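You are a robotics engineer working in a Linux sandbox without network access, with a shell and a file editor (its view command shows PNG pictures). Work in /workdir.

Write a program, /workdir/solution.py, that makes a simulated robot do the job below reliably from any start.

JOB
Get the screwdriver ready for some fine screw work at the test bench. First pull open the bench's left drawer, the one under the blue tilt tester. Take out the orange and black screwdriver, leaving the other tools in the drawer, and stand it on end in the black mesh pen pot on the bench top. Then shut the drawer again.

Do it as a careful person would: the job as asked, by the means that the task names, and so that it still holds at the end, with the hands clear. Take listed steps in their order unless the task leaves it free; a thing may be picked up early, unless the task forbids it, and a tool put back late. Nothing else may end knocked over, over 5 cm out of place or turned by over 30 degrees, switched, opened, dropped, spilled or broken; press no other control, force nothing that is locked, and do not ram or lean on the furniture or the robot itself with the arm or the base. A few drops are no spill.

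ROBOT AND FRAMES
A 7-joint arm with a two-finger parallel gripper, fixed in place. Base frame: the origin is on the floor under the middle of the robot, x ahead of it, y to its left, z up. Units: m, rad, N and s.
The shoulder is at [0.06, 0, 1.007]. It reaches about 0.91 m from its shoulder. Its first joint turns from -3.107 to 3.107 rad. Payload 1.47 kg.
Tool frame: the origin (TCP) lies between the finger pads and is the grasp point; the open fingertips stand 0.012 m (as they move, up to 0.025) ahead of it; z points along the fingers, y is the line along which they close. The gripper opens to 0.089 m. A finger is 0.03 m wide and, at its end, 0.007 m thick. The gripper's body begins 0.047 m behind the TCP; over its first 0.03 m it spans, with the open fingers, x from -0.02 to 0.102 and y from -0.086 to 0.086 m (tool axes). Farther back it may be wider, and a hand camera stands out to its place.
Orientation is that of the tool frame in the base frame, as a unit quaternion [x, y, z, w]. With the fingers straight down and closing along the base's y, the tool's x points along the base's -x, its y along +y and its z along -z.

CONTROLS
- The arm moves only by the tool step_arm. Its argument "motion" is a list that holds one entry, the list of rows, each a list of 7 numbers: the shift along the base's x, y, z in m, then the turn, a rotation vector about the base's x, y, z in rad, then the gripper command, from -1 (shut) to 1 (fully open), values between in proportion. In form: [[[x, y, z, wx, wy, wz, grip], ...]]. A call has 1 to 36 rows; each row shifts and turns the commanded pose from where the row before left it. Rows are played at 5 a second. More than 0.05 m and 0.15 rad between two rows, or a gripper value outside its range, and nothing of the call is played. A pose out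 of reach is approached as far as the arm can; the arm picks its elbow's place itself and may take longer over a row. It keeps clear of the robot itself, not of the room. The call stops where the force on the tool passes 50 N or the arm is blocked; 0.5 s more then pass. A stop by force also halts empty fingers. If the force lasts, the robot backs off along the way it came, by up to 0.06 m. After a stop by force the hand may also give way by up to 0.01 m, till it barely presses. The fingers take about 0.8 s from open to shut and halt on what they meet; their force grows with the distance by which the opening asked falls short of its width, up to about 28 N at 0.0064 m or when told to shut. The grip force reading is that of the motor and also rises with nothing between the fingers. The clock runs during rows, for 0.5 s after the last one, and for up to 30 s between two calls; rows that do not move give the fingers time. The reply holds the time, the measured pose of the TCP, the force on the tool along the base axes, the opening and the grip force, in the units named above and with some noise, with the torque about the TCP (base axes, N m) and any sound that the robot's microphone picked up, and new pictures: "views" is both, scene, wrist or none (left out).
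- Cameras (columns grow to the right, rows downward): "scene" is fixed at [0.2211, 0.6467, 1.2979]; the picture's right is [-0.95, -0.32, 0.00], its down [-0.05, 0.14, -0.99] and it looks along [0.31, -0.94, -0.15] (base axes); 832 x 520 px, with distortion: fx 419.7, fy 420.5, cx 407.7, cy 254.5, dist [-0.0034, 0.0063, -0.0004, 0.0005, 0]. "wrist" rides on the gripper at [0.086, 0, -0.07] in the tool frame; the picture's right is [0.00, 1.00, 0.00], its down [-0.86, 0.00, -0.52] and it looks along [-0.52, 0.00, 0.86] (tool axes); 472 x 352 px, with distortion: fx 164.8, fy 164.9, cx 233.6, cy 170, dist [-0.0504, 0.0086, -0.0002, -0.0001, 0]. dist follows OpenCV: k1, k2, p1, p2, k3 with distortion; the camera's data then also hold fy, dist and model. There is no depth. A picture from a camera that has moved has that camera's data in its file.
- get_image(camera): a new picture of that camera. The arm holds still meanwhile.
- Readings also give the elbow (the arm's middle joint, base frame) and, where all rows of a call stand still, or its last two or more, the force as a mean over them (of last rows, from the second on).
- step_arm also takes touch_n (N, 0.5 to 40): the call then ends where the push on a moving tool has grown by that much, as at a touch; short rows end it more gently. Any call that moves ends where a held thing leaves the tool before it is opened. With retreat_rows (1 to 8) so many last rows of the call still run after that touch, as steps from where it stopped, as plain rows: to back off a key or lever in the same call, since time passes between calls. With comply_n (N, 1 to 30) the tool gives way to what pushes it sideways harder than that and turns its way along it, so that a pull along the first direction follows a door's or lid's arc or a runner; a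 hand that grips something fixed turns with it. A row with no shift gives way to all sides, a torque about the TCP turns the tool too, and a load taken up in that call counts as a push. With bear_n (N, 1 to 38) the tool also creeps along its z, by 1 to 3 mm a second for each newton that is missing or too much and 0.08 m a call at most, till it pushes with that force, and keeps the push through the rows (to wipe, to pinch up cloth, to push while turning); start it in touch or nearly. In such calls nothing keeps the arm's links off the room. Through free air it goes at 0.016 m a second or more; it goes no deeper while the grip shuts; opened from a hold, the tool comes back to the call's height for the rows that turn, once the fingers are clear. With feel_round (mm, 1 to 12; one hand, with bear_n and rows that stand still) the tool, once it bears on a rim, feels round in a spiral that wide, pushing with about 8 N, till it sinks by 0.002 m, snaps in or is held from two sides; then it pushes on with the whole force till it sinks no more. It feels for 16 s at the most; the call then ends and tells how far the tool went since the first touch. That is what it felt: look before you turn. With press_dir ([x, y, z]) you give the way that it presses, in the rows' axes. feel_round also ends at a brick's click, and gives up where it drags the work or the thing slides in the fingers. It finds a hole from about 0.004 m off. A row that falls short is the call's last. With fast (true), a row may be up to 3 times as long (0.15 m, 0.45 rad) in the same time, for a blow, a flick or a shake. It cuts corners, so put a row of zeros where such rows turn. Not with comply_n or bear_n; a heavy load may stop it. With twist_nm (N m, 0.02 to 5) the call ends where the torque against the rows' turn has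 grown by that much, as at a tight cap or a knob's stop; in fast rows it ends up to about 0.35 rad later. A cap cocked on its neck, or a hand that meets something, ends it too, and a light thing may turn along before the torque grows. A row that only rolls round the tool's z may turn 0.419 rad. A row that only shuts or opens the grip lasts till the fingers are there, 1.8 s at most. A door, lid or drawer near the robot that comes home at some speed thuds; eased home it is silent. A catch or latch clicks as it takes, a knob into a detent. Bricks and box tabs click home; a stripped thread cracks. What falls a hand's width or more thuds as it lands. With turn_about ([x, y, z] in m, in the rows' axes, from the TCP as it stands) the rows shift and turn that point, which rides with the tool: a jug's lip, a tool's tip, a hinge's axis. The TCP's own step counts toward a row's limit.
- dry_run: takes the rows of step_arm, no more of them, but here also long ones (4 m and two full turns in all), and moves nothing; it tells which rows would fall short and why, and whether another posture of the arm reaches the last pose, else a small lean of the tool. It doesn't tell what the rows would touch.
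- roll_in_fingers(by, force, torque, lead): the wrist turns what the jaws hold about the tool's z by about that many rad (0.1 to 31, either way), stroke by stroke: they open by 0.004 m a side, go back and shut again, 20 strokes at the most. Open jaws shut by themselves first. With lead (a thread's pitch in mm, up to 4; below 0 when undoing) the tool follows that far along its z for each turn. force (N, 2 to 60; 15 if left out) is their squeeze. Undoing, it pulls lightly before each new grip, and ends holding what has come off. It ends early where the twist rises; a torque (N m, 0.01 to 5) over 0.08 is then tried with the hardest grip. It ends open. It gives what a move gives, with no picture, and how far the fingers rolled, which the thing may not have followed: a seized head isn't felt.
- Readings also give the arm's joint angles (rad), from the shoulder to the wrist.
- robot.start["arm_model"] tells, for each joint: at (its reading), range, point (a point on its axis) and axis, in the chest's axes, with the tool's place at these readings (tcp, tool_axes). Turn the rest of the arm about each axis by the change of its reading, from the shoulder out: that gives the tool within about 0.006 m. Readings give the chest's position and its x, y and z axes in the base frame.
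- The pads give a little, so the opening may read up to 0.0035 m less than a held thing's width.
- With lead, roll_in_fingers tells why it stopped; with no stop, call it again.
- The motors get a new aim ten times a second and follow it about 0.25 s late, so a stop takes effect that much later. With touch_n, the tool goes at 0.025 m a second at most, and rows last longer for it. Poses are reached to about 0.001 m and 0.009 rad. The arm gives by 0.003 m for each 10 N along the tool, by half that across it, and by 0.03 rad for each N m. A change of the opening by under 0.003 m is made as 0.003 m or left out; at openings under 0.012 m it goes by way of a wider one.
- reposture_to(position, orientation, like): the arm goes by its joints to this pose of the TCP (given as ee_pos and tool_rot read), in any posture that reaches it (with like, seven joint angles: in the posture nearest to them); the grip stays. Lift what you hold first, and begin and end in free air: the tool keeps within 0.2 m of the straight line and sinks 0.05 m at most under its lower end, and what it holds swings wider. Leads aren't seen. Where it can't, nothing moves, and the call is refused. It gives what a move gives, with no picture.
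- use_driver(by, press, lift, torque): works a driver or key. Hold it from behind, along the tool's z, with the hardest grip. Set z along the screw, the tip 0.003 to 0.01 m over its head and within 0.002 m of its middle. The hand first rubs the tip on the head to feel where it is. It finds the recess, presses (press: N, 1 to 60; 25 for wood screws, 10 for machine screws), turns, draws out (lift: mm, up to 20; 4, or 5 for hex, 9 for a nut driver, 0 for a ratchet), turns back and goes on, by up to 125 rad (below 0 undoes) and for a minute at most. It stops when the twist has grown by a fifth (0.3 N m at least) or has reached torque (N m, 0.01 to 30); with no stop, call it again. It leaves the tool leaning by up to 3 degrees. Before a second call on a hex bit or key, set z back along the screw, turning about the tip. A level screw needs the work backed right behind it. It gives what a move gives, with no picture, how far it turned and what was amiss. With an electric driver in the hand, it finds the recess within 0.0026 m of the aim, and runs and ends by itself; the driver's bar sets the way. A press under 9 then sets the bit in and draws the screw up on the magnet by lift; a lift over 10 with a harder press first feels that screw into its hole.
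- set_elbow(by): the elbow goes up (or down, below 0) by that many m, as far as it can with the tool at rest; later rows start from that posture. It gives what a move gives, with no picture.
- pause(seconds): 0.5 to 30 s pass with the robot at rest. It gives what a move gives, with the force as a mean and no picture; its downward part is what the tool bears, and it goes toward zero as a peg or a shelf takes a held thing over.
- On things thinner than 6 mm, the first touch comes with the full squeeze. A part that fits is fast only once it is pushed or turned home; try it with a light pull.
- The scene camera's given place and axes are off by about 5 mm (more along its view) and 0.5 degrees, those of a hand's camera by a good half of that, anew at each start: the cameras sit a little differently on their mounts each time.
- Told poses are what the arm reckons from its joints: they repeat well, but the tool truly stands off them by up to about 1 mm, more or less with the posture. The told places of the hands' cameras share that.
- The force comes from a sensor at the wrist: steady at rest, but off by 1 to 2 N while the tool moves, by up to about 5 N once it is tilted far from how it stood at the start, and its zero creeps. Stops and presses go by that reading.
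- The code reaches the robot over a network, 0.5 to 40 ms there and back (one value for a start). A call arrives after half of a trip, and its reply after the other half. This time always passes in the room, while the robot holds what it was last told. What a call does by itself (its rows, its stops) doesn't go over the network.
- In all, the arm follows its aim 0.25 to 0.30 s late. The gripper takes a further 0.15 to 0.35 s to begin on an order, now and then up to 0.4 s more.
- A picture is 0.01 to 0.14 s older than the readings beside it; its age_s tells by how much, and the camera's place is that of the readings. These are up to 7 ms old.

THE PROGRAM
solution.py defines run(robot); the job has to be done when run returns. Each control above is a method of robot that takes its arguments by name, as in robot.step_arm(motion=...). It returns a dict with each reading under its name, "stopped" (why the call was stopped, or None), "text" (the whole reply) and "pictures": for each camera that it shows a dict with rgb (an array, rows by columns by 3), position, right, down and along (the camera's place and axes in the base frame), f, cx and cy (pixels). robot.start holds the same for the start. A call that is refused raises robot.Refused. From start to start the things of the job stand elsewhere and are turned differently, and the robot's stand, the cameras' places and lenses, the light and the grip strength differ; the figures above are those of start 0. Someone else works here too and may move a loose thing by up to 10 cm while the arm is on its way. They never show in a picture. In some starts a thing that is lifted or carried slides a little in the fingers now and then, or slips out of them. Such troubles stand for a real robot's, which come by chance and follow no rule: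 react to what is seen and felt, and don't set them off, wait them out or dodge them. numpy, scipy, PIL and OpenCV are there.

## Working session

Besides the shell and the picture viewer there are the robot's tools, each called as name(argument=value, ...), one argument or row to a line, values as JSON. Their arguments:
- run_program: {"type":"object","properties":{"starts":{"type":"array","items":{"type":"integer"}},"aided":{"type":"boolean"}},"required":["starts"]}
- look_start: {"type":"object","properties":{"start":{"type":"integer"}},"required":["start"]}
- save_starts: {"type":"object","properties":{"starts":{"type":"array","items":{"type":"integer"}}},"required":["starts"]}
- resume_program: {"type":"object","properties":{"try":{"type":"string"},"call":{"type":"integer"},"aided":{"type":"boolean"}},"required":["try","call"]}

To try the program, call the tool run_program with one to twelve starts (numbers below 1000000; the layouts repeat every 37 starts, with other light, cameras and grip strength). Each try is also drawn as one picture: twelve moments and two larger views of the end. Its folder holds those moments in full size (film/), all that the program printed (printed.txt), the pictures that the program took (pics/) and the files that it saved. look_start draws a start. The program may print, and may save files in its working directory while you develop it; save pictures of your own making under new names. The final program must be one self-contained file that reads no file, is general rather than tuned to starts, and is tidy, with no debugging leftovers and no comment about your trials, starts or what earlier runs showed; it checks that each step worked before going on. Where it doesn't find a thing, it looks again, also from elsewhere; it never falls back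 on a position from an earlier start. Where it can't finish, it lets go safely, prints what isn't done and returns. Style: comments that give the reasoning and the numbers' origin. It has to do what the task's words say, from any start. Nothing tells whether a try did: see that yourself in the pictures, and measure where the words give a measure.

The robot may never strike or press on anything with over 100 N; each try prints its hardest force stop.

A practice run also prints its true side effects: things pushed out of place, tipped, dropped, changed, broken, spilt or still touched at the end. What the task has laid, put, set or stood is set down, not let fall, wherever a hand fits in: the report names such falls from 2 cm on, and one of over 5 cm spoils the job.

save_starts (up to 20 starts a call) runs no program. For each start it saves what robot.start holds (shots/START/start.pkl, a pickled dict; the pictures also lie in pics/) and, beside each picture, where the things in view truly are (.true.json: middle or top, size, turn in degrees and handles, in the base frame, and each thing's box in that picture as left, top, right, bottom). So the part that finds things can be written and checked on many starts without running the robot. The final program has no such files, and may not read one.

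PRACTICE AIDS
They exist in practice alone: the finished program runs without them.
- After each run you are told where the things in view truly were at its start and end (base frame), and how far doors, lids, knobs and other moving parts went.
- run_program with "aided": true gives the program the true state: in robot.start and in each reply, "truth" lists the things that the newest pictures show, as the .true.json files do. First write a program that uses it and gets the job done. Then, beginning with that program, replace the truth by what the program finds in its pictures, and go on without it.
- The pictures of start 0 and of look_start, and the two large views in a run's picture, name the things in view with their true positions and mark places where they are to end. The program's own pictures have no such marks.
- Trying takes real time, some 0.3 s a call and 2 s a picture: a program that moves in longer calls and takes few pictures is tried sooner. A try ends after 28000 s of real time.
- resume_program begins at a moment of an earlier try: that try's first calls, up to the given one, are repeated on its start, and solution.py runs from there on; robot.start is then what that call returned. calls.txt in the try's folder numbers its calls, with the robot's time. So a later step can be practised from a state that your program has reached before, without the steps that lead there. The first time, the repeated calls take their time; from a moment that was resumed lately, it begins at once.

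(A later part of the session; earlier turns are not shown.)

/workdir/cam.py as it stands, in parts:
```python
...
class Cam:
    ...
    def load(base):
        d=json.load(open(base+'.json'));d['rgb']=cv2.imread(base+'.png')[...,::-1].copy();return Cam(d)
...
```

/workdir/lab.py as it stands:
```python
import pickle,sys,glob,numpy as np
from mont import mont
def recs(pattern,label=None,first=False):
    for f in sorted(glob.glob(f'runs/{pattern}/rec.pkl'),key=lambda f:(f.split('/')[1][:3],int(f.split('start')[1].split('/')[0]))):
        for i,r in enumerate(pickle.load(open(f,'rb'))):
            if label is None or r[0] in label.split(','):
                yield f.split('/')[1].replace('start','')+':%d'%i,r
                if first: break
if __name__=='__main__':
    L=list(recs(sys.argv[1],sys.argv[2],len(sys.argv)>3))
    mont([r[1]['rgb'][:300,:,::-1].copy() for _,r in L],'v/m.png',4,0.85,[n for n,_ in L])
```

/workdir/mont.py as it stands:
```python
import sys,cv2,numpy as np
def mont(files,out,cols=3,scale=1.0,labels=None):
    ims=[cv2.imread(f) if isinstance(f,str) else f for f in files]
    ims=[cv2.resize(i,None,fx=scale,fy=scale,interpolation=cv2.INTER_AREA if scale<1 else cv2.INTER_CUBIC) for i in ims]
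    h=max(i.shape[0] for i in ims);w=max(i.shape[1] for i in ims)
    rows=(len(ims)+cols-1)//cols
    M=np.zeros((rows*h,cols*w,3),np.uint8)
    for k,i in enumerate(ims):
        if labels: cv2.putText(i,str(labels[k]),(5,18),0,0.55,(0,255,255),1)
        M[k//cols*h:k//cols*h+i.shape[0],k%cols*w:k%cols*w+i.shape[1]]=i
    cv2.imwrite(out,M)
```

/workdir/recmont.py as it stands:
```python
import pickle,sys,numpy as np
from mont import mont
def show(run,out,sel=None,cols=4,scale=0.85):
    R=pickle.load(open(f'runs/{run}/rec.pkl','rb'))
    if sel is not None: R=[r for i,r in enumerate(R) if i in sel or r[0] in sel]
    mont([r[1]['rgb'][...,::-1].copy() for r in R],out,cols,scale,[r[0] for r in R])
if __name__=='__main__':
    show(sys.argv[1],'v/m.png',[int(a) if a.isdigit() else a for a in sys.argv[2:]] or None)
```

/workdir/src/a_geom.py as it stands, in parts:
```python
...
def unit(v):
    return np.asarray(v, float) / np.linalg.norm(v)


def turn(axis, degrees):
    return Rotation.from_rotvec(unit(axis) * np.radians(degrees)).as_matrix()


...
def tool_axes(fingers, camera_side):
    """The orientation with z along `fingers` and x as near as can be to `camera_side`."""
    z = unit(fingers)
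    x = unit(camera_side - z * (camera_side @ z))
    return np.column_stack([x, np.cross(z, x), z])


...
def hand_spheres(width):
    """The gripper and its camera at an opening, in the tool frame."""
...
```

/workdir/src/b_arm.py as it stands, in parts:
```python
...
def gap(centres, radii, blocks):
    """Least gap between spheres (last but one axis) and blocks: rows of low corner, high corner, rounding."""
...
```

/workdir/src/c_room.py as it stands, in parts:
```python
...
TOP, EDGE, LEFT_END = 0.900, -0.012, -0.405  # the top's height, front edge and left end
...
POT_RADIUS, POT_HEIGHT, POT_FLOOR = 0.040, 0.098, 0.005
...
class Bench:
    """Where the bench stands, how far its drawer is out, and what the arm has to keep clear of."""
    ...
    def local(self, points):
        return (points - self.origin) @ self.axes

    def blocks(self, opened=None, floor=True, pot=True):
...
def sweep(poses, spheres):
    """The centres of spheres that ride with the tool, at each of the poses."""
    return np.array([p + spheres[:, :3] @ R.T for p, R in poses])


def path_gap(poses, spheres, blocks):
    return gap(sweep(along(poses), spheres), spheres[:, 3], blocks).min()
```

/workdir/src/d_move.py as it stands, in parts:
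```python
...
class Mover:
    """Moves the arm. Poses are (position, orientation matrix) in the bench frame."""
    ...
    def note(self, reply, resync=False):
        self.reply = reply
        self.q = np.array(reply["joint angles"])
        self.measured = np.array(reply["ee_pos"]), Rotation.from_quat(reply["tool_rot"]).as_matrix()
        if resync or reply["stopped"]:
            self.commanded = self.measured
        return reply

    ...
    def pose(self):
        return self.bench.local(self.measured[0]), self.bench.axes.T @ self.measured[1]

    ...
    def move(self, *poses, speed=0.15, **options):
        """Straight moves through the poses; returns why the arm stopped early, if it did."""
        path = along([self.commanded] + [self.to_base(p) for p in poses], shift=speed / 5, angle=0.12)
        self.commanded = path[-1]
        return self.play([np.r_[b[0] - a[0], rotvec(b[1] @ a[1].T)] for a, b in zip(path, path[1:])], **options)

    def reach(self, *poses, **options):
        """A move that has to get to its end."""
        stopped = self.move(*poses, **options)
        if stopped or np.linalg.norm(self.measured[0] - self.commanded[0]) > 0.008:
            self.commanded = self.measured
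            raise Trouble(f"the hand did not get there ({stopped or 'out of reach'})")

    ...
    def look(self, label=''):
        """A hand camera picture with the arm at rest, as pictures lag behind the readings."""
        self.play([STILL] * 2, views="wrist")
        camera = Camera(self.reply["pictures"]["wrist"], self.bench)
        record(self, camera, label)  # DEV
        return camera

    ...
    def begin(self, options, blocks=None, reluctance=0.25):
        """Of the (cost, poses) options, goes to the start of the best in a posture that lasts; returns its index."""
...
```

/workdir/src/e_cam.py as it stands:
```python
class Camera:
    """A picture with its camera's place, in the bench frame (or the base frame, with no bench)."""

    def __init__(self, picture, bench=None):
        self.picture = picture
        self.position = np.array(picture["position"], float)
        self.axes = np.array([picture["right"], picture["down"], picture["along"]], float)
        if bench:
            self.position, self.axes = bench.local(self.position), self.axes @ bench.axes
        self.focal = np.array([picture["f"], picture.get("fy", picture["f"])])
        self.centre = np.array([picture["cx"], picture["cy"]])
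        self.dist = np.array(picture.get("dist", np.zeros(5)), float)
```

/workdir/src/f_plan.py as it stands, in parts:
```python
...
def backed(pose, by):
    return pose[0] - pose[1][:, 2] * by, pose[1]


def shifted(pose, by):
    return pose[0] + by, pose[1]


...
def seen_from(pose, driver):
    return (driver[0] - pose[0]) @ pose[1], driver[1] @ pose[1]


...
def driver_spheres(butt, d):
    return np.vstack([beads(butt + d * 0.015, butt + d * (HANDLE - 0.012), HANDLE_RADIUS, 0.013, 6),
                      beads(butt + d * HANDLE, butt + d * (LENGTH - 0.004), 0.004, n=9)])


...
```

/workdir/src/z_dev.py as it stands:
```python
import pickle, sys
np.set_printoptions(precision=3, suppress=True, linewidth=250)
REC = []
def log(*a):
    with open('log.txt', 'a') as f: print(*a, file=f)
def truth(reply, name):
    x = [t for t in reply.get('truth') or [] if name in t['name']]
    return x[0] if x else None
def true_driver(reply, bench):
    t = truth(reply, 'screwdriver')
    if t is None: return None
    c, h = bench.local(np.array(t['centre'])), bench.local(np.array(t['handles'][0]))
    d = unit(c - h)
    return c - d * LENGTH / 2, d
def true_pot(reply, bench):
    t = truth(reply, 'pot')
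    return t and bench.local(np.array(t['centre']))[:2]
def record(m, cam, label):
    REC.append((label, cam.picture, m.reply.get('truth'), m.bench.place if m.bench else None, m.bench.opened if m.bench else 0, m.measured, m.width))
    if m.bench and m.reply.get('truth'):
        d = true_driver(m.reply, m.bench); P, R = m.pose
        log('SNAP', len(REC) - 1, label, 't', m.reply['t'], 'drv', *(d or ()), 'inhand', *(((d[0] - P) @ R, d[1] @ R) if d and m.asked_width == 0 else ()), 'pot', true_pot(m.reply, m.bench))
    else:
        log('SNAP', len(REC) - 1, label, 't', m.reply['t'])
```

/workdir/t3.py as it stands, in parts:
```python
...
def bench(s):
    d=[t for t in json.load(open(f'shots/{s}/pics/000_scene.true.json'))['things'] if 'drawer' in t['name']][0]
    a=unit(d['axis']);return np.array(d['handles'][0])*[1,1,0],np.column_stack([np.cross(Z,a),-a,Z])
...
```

resume_program(
  try="010_start7",
  call=83,
  aided=true,
)

```text
start 7: the program crashed; ended at 291 s after 95 calls; force stops 0; side effects: pen pot tipped; pen pot was pushed out of place; picture: runs/011_start7/film.png
truly, at the start (base frame, m): left test bench drawer middle [0.661, -0.54, 0.778], slid to 0.0 (shut 0.0, open 0.415); pen pot middle [0.435, -0.534, 0.949], turned -45.0 degrees
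truly, at the end (base frame, m): left test bench drawer middle [0.367, -0.246, 0.778], slid to 0.415 (shut 0.0, open 0.415); cross screwdriver middle [0.546, -0.636, 0.912], turned 133.0 degrees; pen pot middle [0.498, -0.601, 0.94], turned -137.0 degrees; zero key middle [0.362, -0.708, 0.948], slid to -0.0 (shut 0.0, open 0.005); gauge pad middle [0.484, -0.766, 1.018], slid to -0.0 (shut 0.0, open 0.02); black battery pack middle [0.536, -0.819, 0.986], turned -135.0 degrees; tilt plate middle [0.745, -0.485, 0.978], turned to -0.0 degrees (shut 0.0, open 45.0); return key middle [0.722, -0.347, 0.943], slid to -0.0 (shut 0.0, open 0.005); pliers middle [0.273, -0.407, 0.755], turned -39.0 degrees; start key middle [0.765, -0.304, 0.943], slid to -0.0 (shut 0.0, open 0.005); thick hex key middle [0.412, -0.21, 0.749], turned -47.0 degrees; large test weight middle [0.665, -0.891, 0.941], turned -135.0 degrees
truly, parts that move: left test bench drawer slides from 0 (shut) to 415 (open) mm: 0 at the start, 0 to 415 on the way, 415 at the end; tilt tester power switch turns from -7 (shut) to 7 (open) degrees: -7 at the start, -7 to -7 on the way, -7 at the end; start key slides from 0 (shut) to 5 (open) mm: -0 at the start, -0 to -0 on the way, -0 at the end; return key slides from 0 (shut) to 5 (open) mm: -0 at the start, -0 to -0 on the way, -0 at the end; tilt plate turns from 0 (shut) to 45 (open) degrees: -0 at the start, -0 to -0 on the way, -0 at the end; gauge power switch turns from -7 (shut) to 7 (open) degrees: -7 at the start, -7 to -7 on the way, -7 at the end; zero key slides from 0 (shut) to 5 (open) mm: -0 at the start, -0 to -0 on the way, -0 at the end; charger power switch turns from -7 (shut) to 7 (open) degrees: -7 at the start, -7 to -7 on the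 way, -7 at the end
Traceback (most recent call last):
  File "solution.py", line 544, in run
    state(m, 'down')
    ~~~~~^^^^^^^^^^^
  File "solution.py", line 525, in state
    butt, d = true_driver(m.reply, m.bench); p = truth(m.reply, 'pot'); c = m.bench.local(np.array(p['centre']))
    ^^^^^^^
TypeError: cannot unpack non-iterable NoneType object
```

```bash
cd /workdir; cat runs/011_start7/log.txt
```

```text
TRIAL 8 0.033 0
  down     lean 8.6 butt [-0.001  0.047  0.206] tip [-0.001  0.017  0.004] pot [0.156 0.021] 0 -45.0 0.0329
  let go   lean 10.4 butt [-0.01   0.05   0.205] tip [0.    0.014 0.005] pot [0.156 0.021] 0 -45.0 0.0456
TRIAL 8 0.033 7
  down     lean 8.9 butt [-0.008  0.047  0.207] tip [-0.002  0.016  0.005] pot [0.156 0.023] 0 -44.0 0.0329
  let go   lean 8.7 butt [-0.015  0.045  0.206] tip [-0.002  0.017  0.004] pot [0.156 0.023] 0 -44.0 0.0464
TRIAL 8 0.033 14
  down     lean 8.3 butt [-0.013  0.045  0.207] tip [-0.005  0.016  0.005] pot [0.156 0.025] 0 -43.0 0.0329
  let go   lean 8.4 butt [-0.021  0.042  0.206] tip [-0.006  0.016  0.004] pot [0.156 0.025] 0 -43.0 0.0456
TRIAL 8 0.033 21
  down     lean 8.8 butt [-0.018  0.044  0.207] tip [-0.005  0.015  0.005] pot [0.155 0.028] 0 -43.0 0.0329
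  let go   lean 8.2 butt [-0.025  0.04   0.206] tip [-0.007  0.018  0.004] pot [0.155 0.028] 0 -43.0 0.0464
TRIAL 8 0.033 -7
  down     lean 7.9 butt [0.005 0.046 0.207] tip [0.002 0.018 0.005] pot [0.155 0.029] 0 -43.0 0.0329
  let go   lean 8.7 butt [-0.004  0.048  0.206] tip [0.001 0.017 0.004] pot [0.155 0.029] 0 -43.0 0.0464
TRIAL 8 0.033 -14
  down     lean 8.7 butt [0.011 0.046 0.206] tip [0.006 0.016 0.004] pot [0.155 0.03 ] 0 -44.0 0.0329
  let go   lean 9.6 butt [0.001 0.048 0.206] tip [0.009 0.015 0.004] pot [0.154 0.03 ] 0 -44.0 0.0464
TRIAL 8 0.033 -21
  down     lean 8.2 butt [0.016 0.044 0.207] tip [0.008 0.016 0.005] pot [0.154 0.031] 1 -45.0 0.0336
  let go   lean 8.7 butt [0.007 0.044 0.206] tip [0.012 0.014 0.004] pot [0.153 0.03 ] 0 -45.0 0.046
TRIAL 10.5 0.033 0
  down     lean 9.6 butt [-0.002  0.049  0.207] tip [0.005 0.016 0.005] pot [0.153 0.033] 2 -47.0 0.0333
  let go   lean 47.3 butt [-0.015  0.106  0.173] tip [-0.    -0.043  0.035] pot [0.153 0.03 ] 0 -46.0 0.046
TRIAL 10.5 0.033 10
  down     lean 10.9 butt [-0.008  0.051  0.217] tip [-0.005  0.013  0.017] pot [0.153 0.031] 0 -48.0 0.0243
  let go   lean 47.6 butt [-0.02   0.105  0.173] tip [ 0.006 -0.043  0.035] pot [0.153 0.031] 0 -48.0 0.0464
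TRIAL 10.5 0.033 -10
```

```bash
cd /workdir; tail -n 3 runs/010_start13/calls.txt; cat > src/x3.py <<'EOF'

def setup(robot, run):
    s = int(run.split('start')[1]) % 37
    st = pickle.load(open(f'/workdir/shots/{s}/start.pkl', 'rb'))
    now = robot.start
    class Fake: start = st
    m = Mover(Fake); m.robot = robot; m.note(now, resync=True)
    R = pickle.load(open(f'/workdir/runs/{run}/rec.pkl', 'rb'))
    m.bench = Bench(*R[-1][3]); m.bench.opened = 0.415; m.bench.pot = np.array([0.155, 0.019])
    return m

def state(m, label):
    m.look(label)
    butt, d = true_driver(m.reply, m.bench); p = truth(m.reply, 'pot')
    if p:
        c = m.bench.local(np.array(p['centre'])); m.bench.pot = c[:2]
        log('  * %-8s' % label, 'lean %.1f' % np.degrees(np.arccos(abs(d[2]))), 'butt', butt - np.r_[c[:2], TOP], 'd', d, 'pot', c[:2], p['tilt'], m.width)
    return butt, d

def shaft_grasps(bench, driver, width=0.022):
    butt, d = driver
    hand = hand_spheres(width)
    tips, walls, floors = hand[hand[:, 2] > -0.005], bench.blocks(floor=False), bench.blocks()
    square = tool_axes(d, -Z)[:, 0]
    found = []
    for pitch, roll, s in product(range(-30, 11, 10), (0, -8, 8, -15, 15, -22, 22, -30, 30, -37, 37), (0.13,)):
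        R = turn(d, roll) @ tool_axes(square, -d) @ turn(Y, -pitch)
        for back in (0.013, 0.016, 0.019, 0.021):
            at = butt + d * s - R[:, 2] * back, R
            if gap(sweep([at], tips), tips[:, 3], floors)[0] > 0.0025:
                break
        else:
            continue
        room = min(path_gap([backed(at, 0.11), at], hand, walls), path_gap([at], hand[hand[:, 3] > 0.012], floors))
        if room > 0.002:
            found.append((abs(pitch + 10) / 25 + abs(roll) / 20 + max(0, 0.016 - room) * 150, at, (pitch, roll, back, room)))
    return sorted(found, key=lambda f: f[0])

def hstand(grip, pot, heading, lean, height, offset):
    R = turn(Z, heading) @ turn(X, -lean) @ tool_axes(Z, Y) @ tool_axes(grip[1], Z).T
    return np.r_[pot, height] + turn(Z, heading) @ Y * offset - R @ grip[0], R

def run(robot):
    try: job(robot)
    finally: pickle.dump(REC, open('rec.pkl', 'wb'))

def job(robot):
    m = setup(robot, '010_start13'); b = m.bench
    drv = state(m, 'start')
    G = shaft_grasps(b, drv); log([g[2] for g in G])
    m.grip(0.022)
    outs = [[shifted(at, Z * 0.02 + X * 0.02), shifted(at, Z * 0.16 + X * 0.08)] for c, at, _ in G]
    k = m.begin([(c, [backed(at, 0.11), at] + o) for (c, at, _), o in zip(G, outs)]); at = G[k][1]; log(G[k][2])
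    m.reach(backed(at, 0.11)); m.look('pre'); m.reach(backed(at, 0.03)); m.look('pre')
    log(m.move(at, touch_n=5), m.reply['contact_force'])
    m.grip(0); log(m.width); m.look('gripped')
    log(m.move(*outs[k])); drv = state(m, 'lifted')
    grip = seen_from(m.pose, drv); grip = grip[0] * [1, 0, 1], unit(grip[1] * [1, 0, 1])
    m.load = driver_spheres(*grip)
    opts = []
    for h in (0, 25, -25, 50, -50):
        over, down = hstand(grip, b.pot, h, 0, TOP + POT_HEIGHT + 0.02, 0), hstand(grip, b.pot, h, 0, TOP, 0)
        opts.append((abs(h) / 60, [shifted(over, -Y * 0.14), shifted(down, -Y * 0.14 + Z * 0.02), shifted(over, -Y * 0.14), over, down, backed(down, 0.08)]))
    k = m.begin(opts); h = (0, 25, -25, 50, -50)[k]
    for p in opts[k][1][:4]:
        m.reach(p); drv = state(m, 'hover')
    for lean, off in ((0, 0), (2, 0), (-3, 0), (0, 0.015), (5, 0.016), (9, 0.011), (14, 0.003)):
        log('  * TRIAL', lean, off)
        drv = state(m, 'held'); grip = seen_from(m.pose, drv); grip = grip[0] * [1, 0, 1], unit(grip[1] * [1, 0, 1])
        m.move(hstand(grip, b.pot, h, lean, TOP + 0.018, off), speed=0.05)
        m.move(hstand(grip, b.pot, h, lean, TOP - 0.008, off), touch_n=2, speed=0.006)
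        state(m, 'down')
        m.grip(0.05); robot.pause(seconds=6)
        butt, d = state(m, 'let go')
        m.grip(0.08)
        R = tool_axes(d, m.pose[1][:, 2]) @ tool_axes(grip[1], Z).T
        m.move((butt - R @ grip[0], R), speed=0.05)
        m.grip(0)
        m.move(shifted(m.pose, Z * 0.01), speed=0.03)
EOF
(cat src/a_geom.py src/z_dev.py src/b_arm.py src/c_room.py src/d_move.py src/e_cam.py src/f_plan.py src/x3.py) > solution.py
cat > t4.py <<'EOF'
from solution import *
from lab import recs
for n,r in list(recs('010*','drawer',True))+list(recs('007*','drawer',True)):
    b=Bench(*r[3]); b.opened=0.415; b.pot=np.array([.155,.019])
    drv=true_driver({'truth':r[2]},b); G=shaft_grasps(b,drv)
    print(n,*drv,len(G),[np.round(g[2],3).tolist() for g in G[:2]])
EOF
python3 t4.py
```

```text
36 59.2 s reposture_to
37 60.1 s step_arm
38 62.2 s step_arm
010_0:4 [-0.019 -0.103  0.762] [-0.914  0.406  0.   ] 7 [[0.0, -22.0, 0.019, 0.018], [-10.0, -22.0, 0.021, 0.012]]
010_2:4 [-0.048 -0.117  0.762] [-0.689 -0.725  0.   ] 31 [[-10.0, 0.0, 0.016, 0.054], [-20.0, 0.0, 0.016, 0.051]]
010_4:4 [-0.203 -0.062  0.762] [-0.3   -0.954  0.   ] 4 [[0.0, -30.0, 0.021, 0.016], [10.0, -22.0, 0.021, 0.011]]
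010_6:4 [ 0.04  -0.299  0.762] [-0.984 -0.176  0.   ] 4 [[0.0, 30.0, 0.021, 0.017], [-10.0, 22.0, 0.021, 0.006]]
010_7:4 [-0.044 -0.098  0.762] [-0.935  0.354  0.   ] 8 [[-10.0, -22.0, 0.021, 0.014], [0.0, -22.0, 0.019, 0.019]]
010_8:4 [-0.115 -0.298  0.762] [0.483 0.876 0.   ] 31 [[-10.0, 0.0, 0.016, 0.054], [-20.0, 0.0, 0.016, 0.051]]
010_10:4 [-0.174 -0.292  0.762] [0.213 0.977 0.   ] 30 [[-10.0, 0.0, 0.016, 0.054], [-20.0, 0.0, 0.016, 0.036]]
010_11:4 [ 0.016 -0.133  0.762] [-0.053 -0.999  0.   ] 23 [[-10.0, 0.0, 0.016, 0.016], [-10.0, 8.0, 0.019, 0.017]]
010_12:4 [-0.231 -0.063  0.762] [ 0.44  -0.898  0.   ] 31 [[-10.0, 0.0, 0.016, 0.054], [-20.0, 0.0, 0.016, 0.051]]
010_13:4 [-0.234 -0.068  0.762] [-0.159 -0.987  0.   ] 1 [[0.0, -30.0, 0.021, 0.005]]
010_15:4 [-0.089 -0.152  0.762] [ 0.954 -0.3    0.   ] 30 [[-10.0, 0.0, 0.016, 0.054], [-20.0, 0.0, 0.016, 0.051]]
010_16:4 [-0.221 -0.3    0.762] [ 0.987 -0.159  0.   ] 5 [[0.0, -30.0, 0.021, 0.019], [-10.0, -22.0, 0.021, 0.007]]
007_1:6 [-0.101 -0.088  0.762] [-0.827  0.563  0.   ] 0 []
007_3:6 [-0.146 -0.344  0.762] [-0.316  0.949  0.   ] 28 [[-10.0, 0.0, 0.016, 0.034], [-20.0, 0.0, 0.016, 0.03]]
007_5:6 [-0.115 -0.277  0.762] [-0.53   0.848  0.   ] 30 [[-10.0, 0.0, 0.016, 0.038], [-20.0, 0.0, 0.016, 0.028]]
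007_9:6 [-0.21  -0.154  0.762] [-0.301 -0.954  0.   ] 2 [[0.0, -30.0, 0.021, 0.005], [10.0, -22.0, 0.021, 0.003]]
007_14:6 [-0.169 -0.055  0.762] [0.959 0.284 0.   ] 0 []
```

resume_program(
  try="010_start13",
  call=37,
  aided=true,
)

```text
start 13: the program crashed; ended at 85 s after 18 calls; force stops 0; side effects: none; picture: runs/012_start13/film.png
truly, at the start (base frame, m): left test bench drawer middle [0.235, -0.799, 0.778], slid to 0.0 (shut 0.0, open 0.415); pen pot middle [0.08, -0.635, 0.949], turned -90.0 degrees
truly, at the end (base frame, m): left test bench drawer middle [0.235, -0.384, 0.778], slid to 0.415 (shut 0.0, open 0.415); cross screwdriver middle [0.493, -0.449, 0.762], turned 77.0 degrees; pen pot middle [0.08, -0.635, 0.949], turned -90.0 degrees; pliers middle [0.055, -0.431, 0.755], turned -84.0 degrees; return key middle [0.415, -0.706, 0.943], slid to -0.0 (shut 0.0, open 0.005)
truly, parts that move: left test bench drawer slides from 0 (shut) to 415 (open) mm: 0 at the start, 0 to 415 on the way, 415 at the end; return key slides from 0 (shut) to 5 (open) mm: -0 at the start, -0 to -0 on the way, -0 at the end; start key slides from 0 (shut) to 5 (open) mm: -0 at the start, -0 to -0 on the way, -0 at the end; tilt tester power switch turns from -7 (shut) to 7 (open) degrees: -7 at the start, -7 to -7 on the way, -7 at the end; tilt plate turns from 0 (shut) to 45 (open) degrees: -0 at the start, -0 to -0 on the way, -0 at the end; gauge pad slides from 0 (shut) to 20 (open) mm: -0 at the start, -0 to -0 on the way, -0 at the end
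Traceback (most recent call last):
  File "solution.py", line 555, in run
    try: job(robot)
         ~~~^^^^^^^
  File "solution.py", line 577, in job
    m.reach(p); drv = state(m, 'hover')
                      ~~~~~^^^^^^^^^^^^
  File "solution.py", line 525, in state
    butt, d = true_driver(m.reply, m.bench); p = truth(m.reply, 'pot')
    ^^^^^^^
TypeError: cannot unpack non-iterable NoneType object
```

```bash
cd /workdir; grep -v SNAP runs/012_start13/log.txt | cut -c1-170;  grep -E "SNAP.*(gripped|lifted|hover)" runs/012_start13/log.txt | cut -c1-170; python3 recmont.py 012_start13 1 2 3 4 5 6 7 8 10 11 14 17
```

```text
  * start    lean 90.0 butt [-0.389 -0.087 -0.138] d [-0.159 -0.987  0.   ] pot [0.155 0.019] 0 0.0888
[(0, -30, 0.021, np.float64(0.005003713927820511))]
begin 0 1 cost 3.55 total 3.94 ease 1.48 [ 0.876 -0.968 -1.726  2.171 -1.042  0.61   1.433] 1 66.0
(0, -30, 0.021, np.float64(0.005003713927820511))
None [-0.2, 0.1, 0.1]
0.0
None
  * lifted   lean 90.0 butt [-0.39  -0.087 -0.138] d [-0.23  -0.973  0.   ] pot [0.155 0.019] 0 0.0
begin 4 5 cost 0.83 total 1.54 ease 1.84 [ 0.424 -0.064 -0.855  2.23  -1.369  1.977 -0.909] 2 83.0
SNAP 3 gripped t 74.3 drv [-0.235 -0.068  0.762] [-0.23  -0.973  0.   ] inhand [ 0.131 -0.001  0.022] [-0.998 -0.059  0.034] pot [0.155 0.019]
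SNAP 4 lifted t 77.3 drv [-0.235 -0.068  0.762] [-0.23  -0.973  0.   ] inhand [0.117 0.01  0.2  ] [-0.998 -0.059  0.034] pot [0.155 0.019]
SNAP 5 hover t 84.7 drv inhand pot [0.155 0.019]
```

View /workdir/v/m.png

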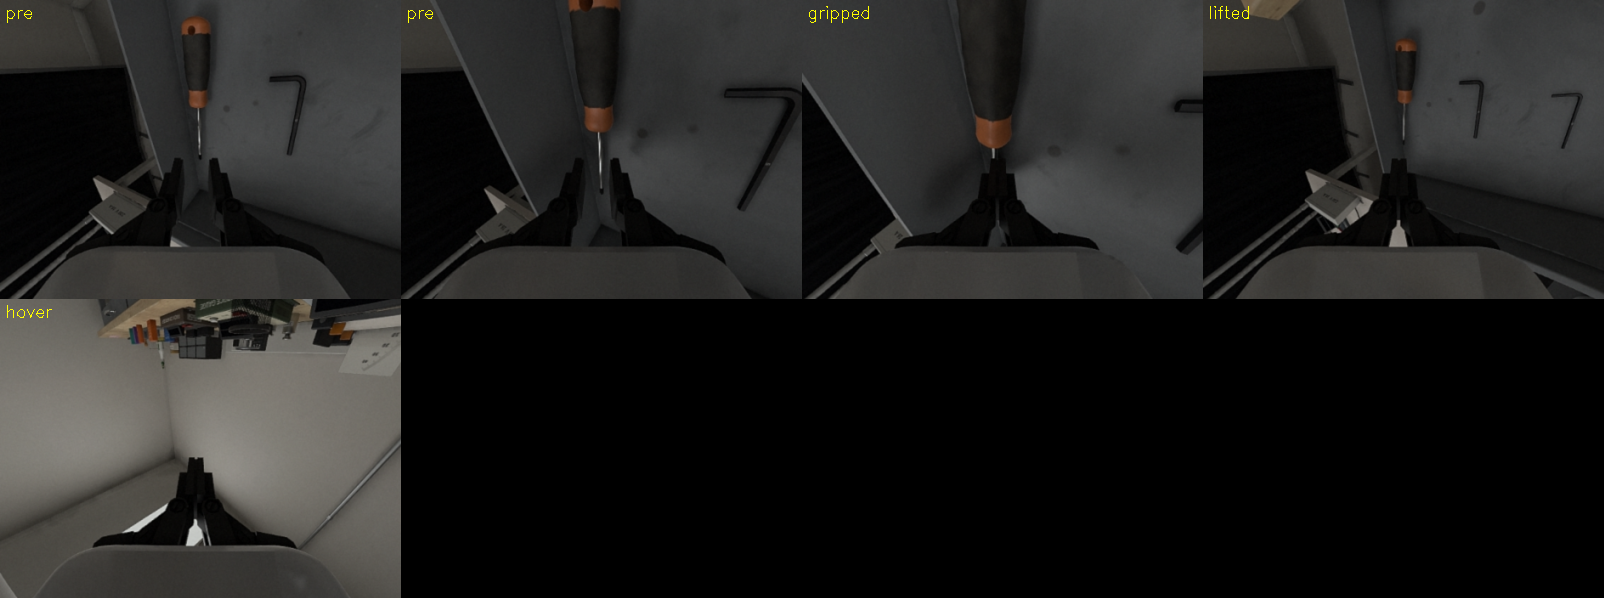

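```bash
cd /workdir; sed -n 34,42p runs/010_start12/calls.txt | tr '\n' ';'; grep "drawer2" runs/010_start12/log.txt | cut -c1-40; sed -i "s/010_start13/010_start12/" src/x3.py; (cat src/a_geom.py src/z_dev.py src/b_arm.py src/c_room.py src/d_move.py src/e_cam.py src/f_plan.py src/x3.py) > solution.py
```

```text
34 55.9 s reposture_to;35 57.4 s reposture_to;36 58.3 s step_arm;37 60.1 s reposture_to;38 61.8 s step_arm;39 64.0 s step_arm;40 66.9 s reposture_to;41 69.0 s reposture_to;42 70.6 s step_arm;SNAP 5 drawer2 t 61.8 drv [-0.231 -0.063
```

resume_program(
  try="010_start12",
  call=37,
  aided=true,
)

```text
start 12: the program ran to its end; ended at 238 s after 99 calls; force stops 0; side effects: screwdriver is still touched; picture: runs/013_start12/film.png
truly, at the start (base frame, m): left test bench drawer middle [0.235, -0.899, 0.778], slid to 0.0 (shut 0.0, open 0.415); pen pot middle [0.08, -0.735, 0.949], turned -90.0 degrees
truly, at the end (base frame, m): left test bench drawer middle [0.235, -0.484, 0.778], slid to 0.415 (shut 0.0, open 0.415); cross screwdriver middle [0.079, -0.769, 1.015], turned -96.0 degrees; pen pot middle [0.081, -0.745, 0.949], turned -91.0 degrees; gauge power switch middle [0.0, -0.806, 0.95], turned to -7.0 degrees (shut -7.0, open 7.0); zero key middle [-0.095, -0.806, 0.948], slid to -0.0 (shut 0.0, open 0.005); gauge pad middle [-0.05, -0.934, 1.018], slid to -0.0 (shut 0.0, open 0.02); black battery pack middle [-0.05, -1.008, 0.986], turned 180.0 degrees; tilt plate middle [0.333, -0.92, 0.978], turned to -0.0 degrees (shut 0.0, open 45.0); charger power switch middle [-0.255, -0.826, 0.945], turned to -7.0 degrees (shut -7.0, open 7.0); thick hex key middle [0.293, -0.677, 0.749], turned -92.0 degrees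; large test weight middle [-0.01, -1.15, 0.941], turned 180.0 degrees
truly, parts that move: left test bench drawer slides from 0 (shut) to 415 (open) mm: 0 at the start, 0 to 415 on the way, 415 at the end; start key slides from 0 (shut) to 5 (open) mm: -0 at the start, -0 to -0 on the way, -0 at the end; tilt tester power switch turns from -7 (shut) to 7 (open) degrees: -7 at the start, -7 to -7 on the way, -7 at the end; tilt plate turns from 0 (shut) to 45 (open) degrees: -0 at the start, -0 to -0 on the way, -0 at the end; gauge power switch turns from -7 (shut) to 7 (open) degrees: -7 at the start, -7 to -7 on the way, -7 at the end; gauge pad slides from 0 (shut) to 20 (open) mm: -0 at the start, -0 to -0 on the way, -0 at the end; zero key slides from 0 (shut) to 5 (open) mm: -0 at the start, -0 to -0 on the way, -0 at the end; return key slides from 0 (shut) to 5 (open) mm: -0 at the start, -0 to -0 on the way, -0 at the end
```

```bash
cd /workdir; grep -v SNAP runs/013_start12/log.txt | cut -c1-170 | grep -v held | tail -n +3;  grep -E "SNAP.*(gripped|lifted|hover)" runs/013_start12/log.txt | cut -c1-170
```

```text
begin 0 31 cost 0.00 total 0.29 ease 2.30 [-0.058  0.932 -1.279  1.659  1.006  1.126 -0.437] 1 65.5
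(-10, 0, 0.016, np.float64(0.05417355263392))
None [0.1, 0.0, 0.2]
0.0059
None
  * lifted   lean 89.0 butt [-0.306 -0.082  0.02 ] d [ 0.44  -0.898  0.018] pot [0.155 0.019] 0 0.0059
begin 0 5 cost 0.00 total 0.66 ease 1.09 [ 0.308  0.619 -1.941  2.163  2.407  0.329  1.254] 1 81.8
  * hover    lean 1.0 butt [-0.002 -0.141  0.118] d [0.018 0.    1.   ] pot [0.155 0.019] 0 0.0059
  * hover    lean 1.0 butt [-0.002 -0.141  0.019] d [0.018 0.    1.   ] pot [0.155 0.019] 0 0.0059
  * hover    lean 1.0 butt [-0.    -0.142  0.118] d [0.    0.018 1.   ] pot [0.155 0.019] 0 0.0059
  * hover    lean 1.4 butt [-0.002 -0.002  0.118] d [0.018 0.018 1.   ] pot [0.155 0.019] 0 0.0059
  * TRIAL 0 0
  * down     lean 1.0 butt [-0.002  0.     0.004] d [0.018 0.    1.   ] pot [0.155 0.019] 0 0.0059
  * let go   lean 4.1 butt [-0.001  0.     0.003] d [ 0.    -0.071  0.997] pot [0.155 0.019] 0 0.0505
  * TRIAL 2 0
  * down     lean 2.0 butt [0.001 0.    0.004] d [0.    0.036 0.999] pot [0.155 0.019] 0 0.0059
  * let go   lean 4.1 butt [0.001 0.    0.003] d [ 0.    -0.071  0.997] pot [0.155 0.019] 0 0.0505
  * TRIAL -3 0
  * down     lean 3.0 butt [ 0.    -0.001  0.004] d [ 0.    -0.053  0.999] pot [0.155 0.019] 0 0.0059
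  * let go   lean 4.1 butt [ 0.    -0.001  0.003] d [ 0.    -0.071  0.997] pot [0.155 0.019] 0 0.0499
  * TRIAL 0 0.015
  * down     lean 0.0 butt [0.001 0.015 0.004] d [0. 0. 1.] pot [0.156 0.019] 0 0.0059
  * let go   lean 4.1 butt [0.001 0.015 0.003] d [ 0.    -0.071  0.997] pot [0.156 0.019] 0 0.0499
  * TRIAL 5 0.016
  * down     lean 5.1 butt [0.001 0.012 0.004] d [0.    0.089 0.996] pot [0.155 0.022] 0 0.0059
  * let go   lean 5.2 butt [0.    0.012 0.004] d [0.018 0.089 0.996] pot [0.155 0.022] 0 0.0496
  * TRIAL 9 0.011
  * down     lean 9.2 butt [0.002 0.006 0.005] d [-0.018  0.159  0.987] pot [0.155 0.027] 0 0.0059
  * let go   lean 9.1 butt [0.001 0.006 0.005] d [0.    0.159 0.987] pot [0.155 0.027] 0 0.0499
  * TRIAL 14 0.003
  * down     lean 13.3 butt [0.002 0.001 0.012] d [0.    0.23  0.973] pot [0.154 0.03 ] 1 0.0059
  * let go   lean 10.4 butt [0.001 0.004 0.005] d [0.018 0.179 0.984] pot [0.154 0.029] 0 0.0499
SNAP 3 gripped t 73.8 drv [-0.231 -0.063  0.762] [ 0.44  -0.898  0.   ] inhand [0.128 0.001 0.039] [-0.984 -0.005 -0.176] pot [0.155 0.019]
SNAP 4 lifted t 76.6 drv [-0.151 -0.063  0.92 ] [ 0.44  -0.898  0.018] inhand [0.128 0.001 0.04 ] [-0.981 -0.005 -0.193] pot [0.155 0.019]
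SNAP 5 hover t 83.5 drv [ 0.153 -0.122  1.018] [0.018 0.    1.   ] inhand [0.129 0.001 0.039] [-0.981 -0.012 -0.192] pot [0.155 0.019]
SNAP 6 hover t 85.9 drv [ 0.153 -0.122  0.919] [0.018 0.    1.   ] inhand [0.13  0.001 0.04 ] [-0.981 -0.011 -0.192] pot [0.155 0.019]
SNAP 7 hover t 88.1 drv [ 0.155 -0.123  1.018] [0.    0.018 1.   ] inhand [ 0.129 -0.001  0.039] [-0.984  0.006 -0.176] pot [0.155 0.019]
SNAP 8 hover t 90.6 drv [0.153 0.017 1.018] [0.018 0.018 1.   ] inhand [0.129 0.001 0.039] [-0.984 -0.012 -0.178] pot [0.155 0.019]
```

```bash
cd /workdir; python3 recmont.py 013_start12 1 2 3 4 6 8 9 10 11 13 28 29
```

```text
(no output)
```

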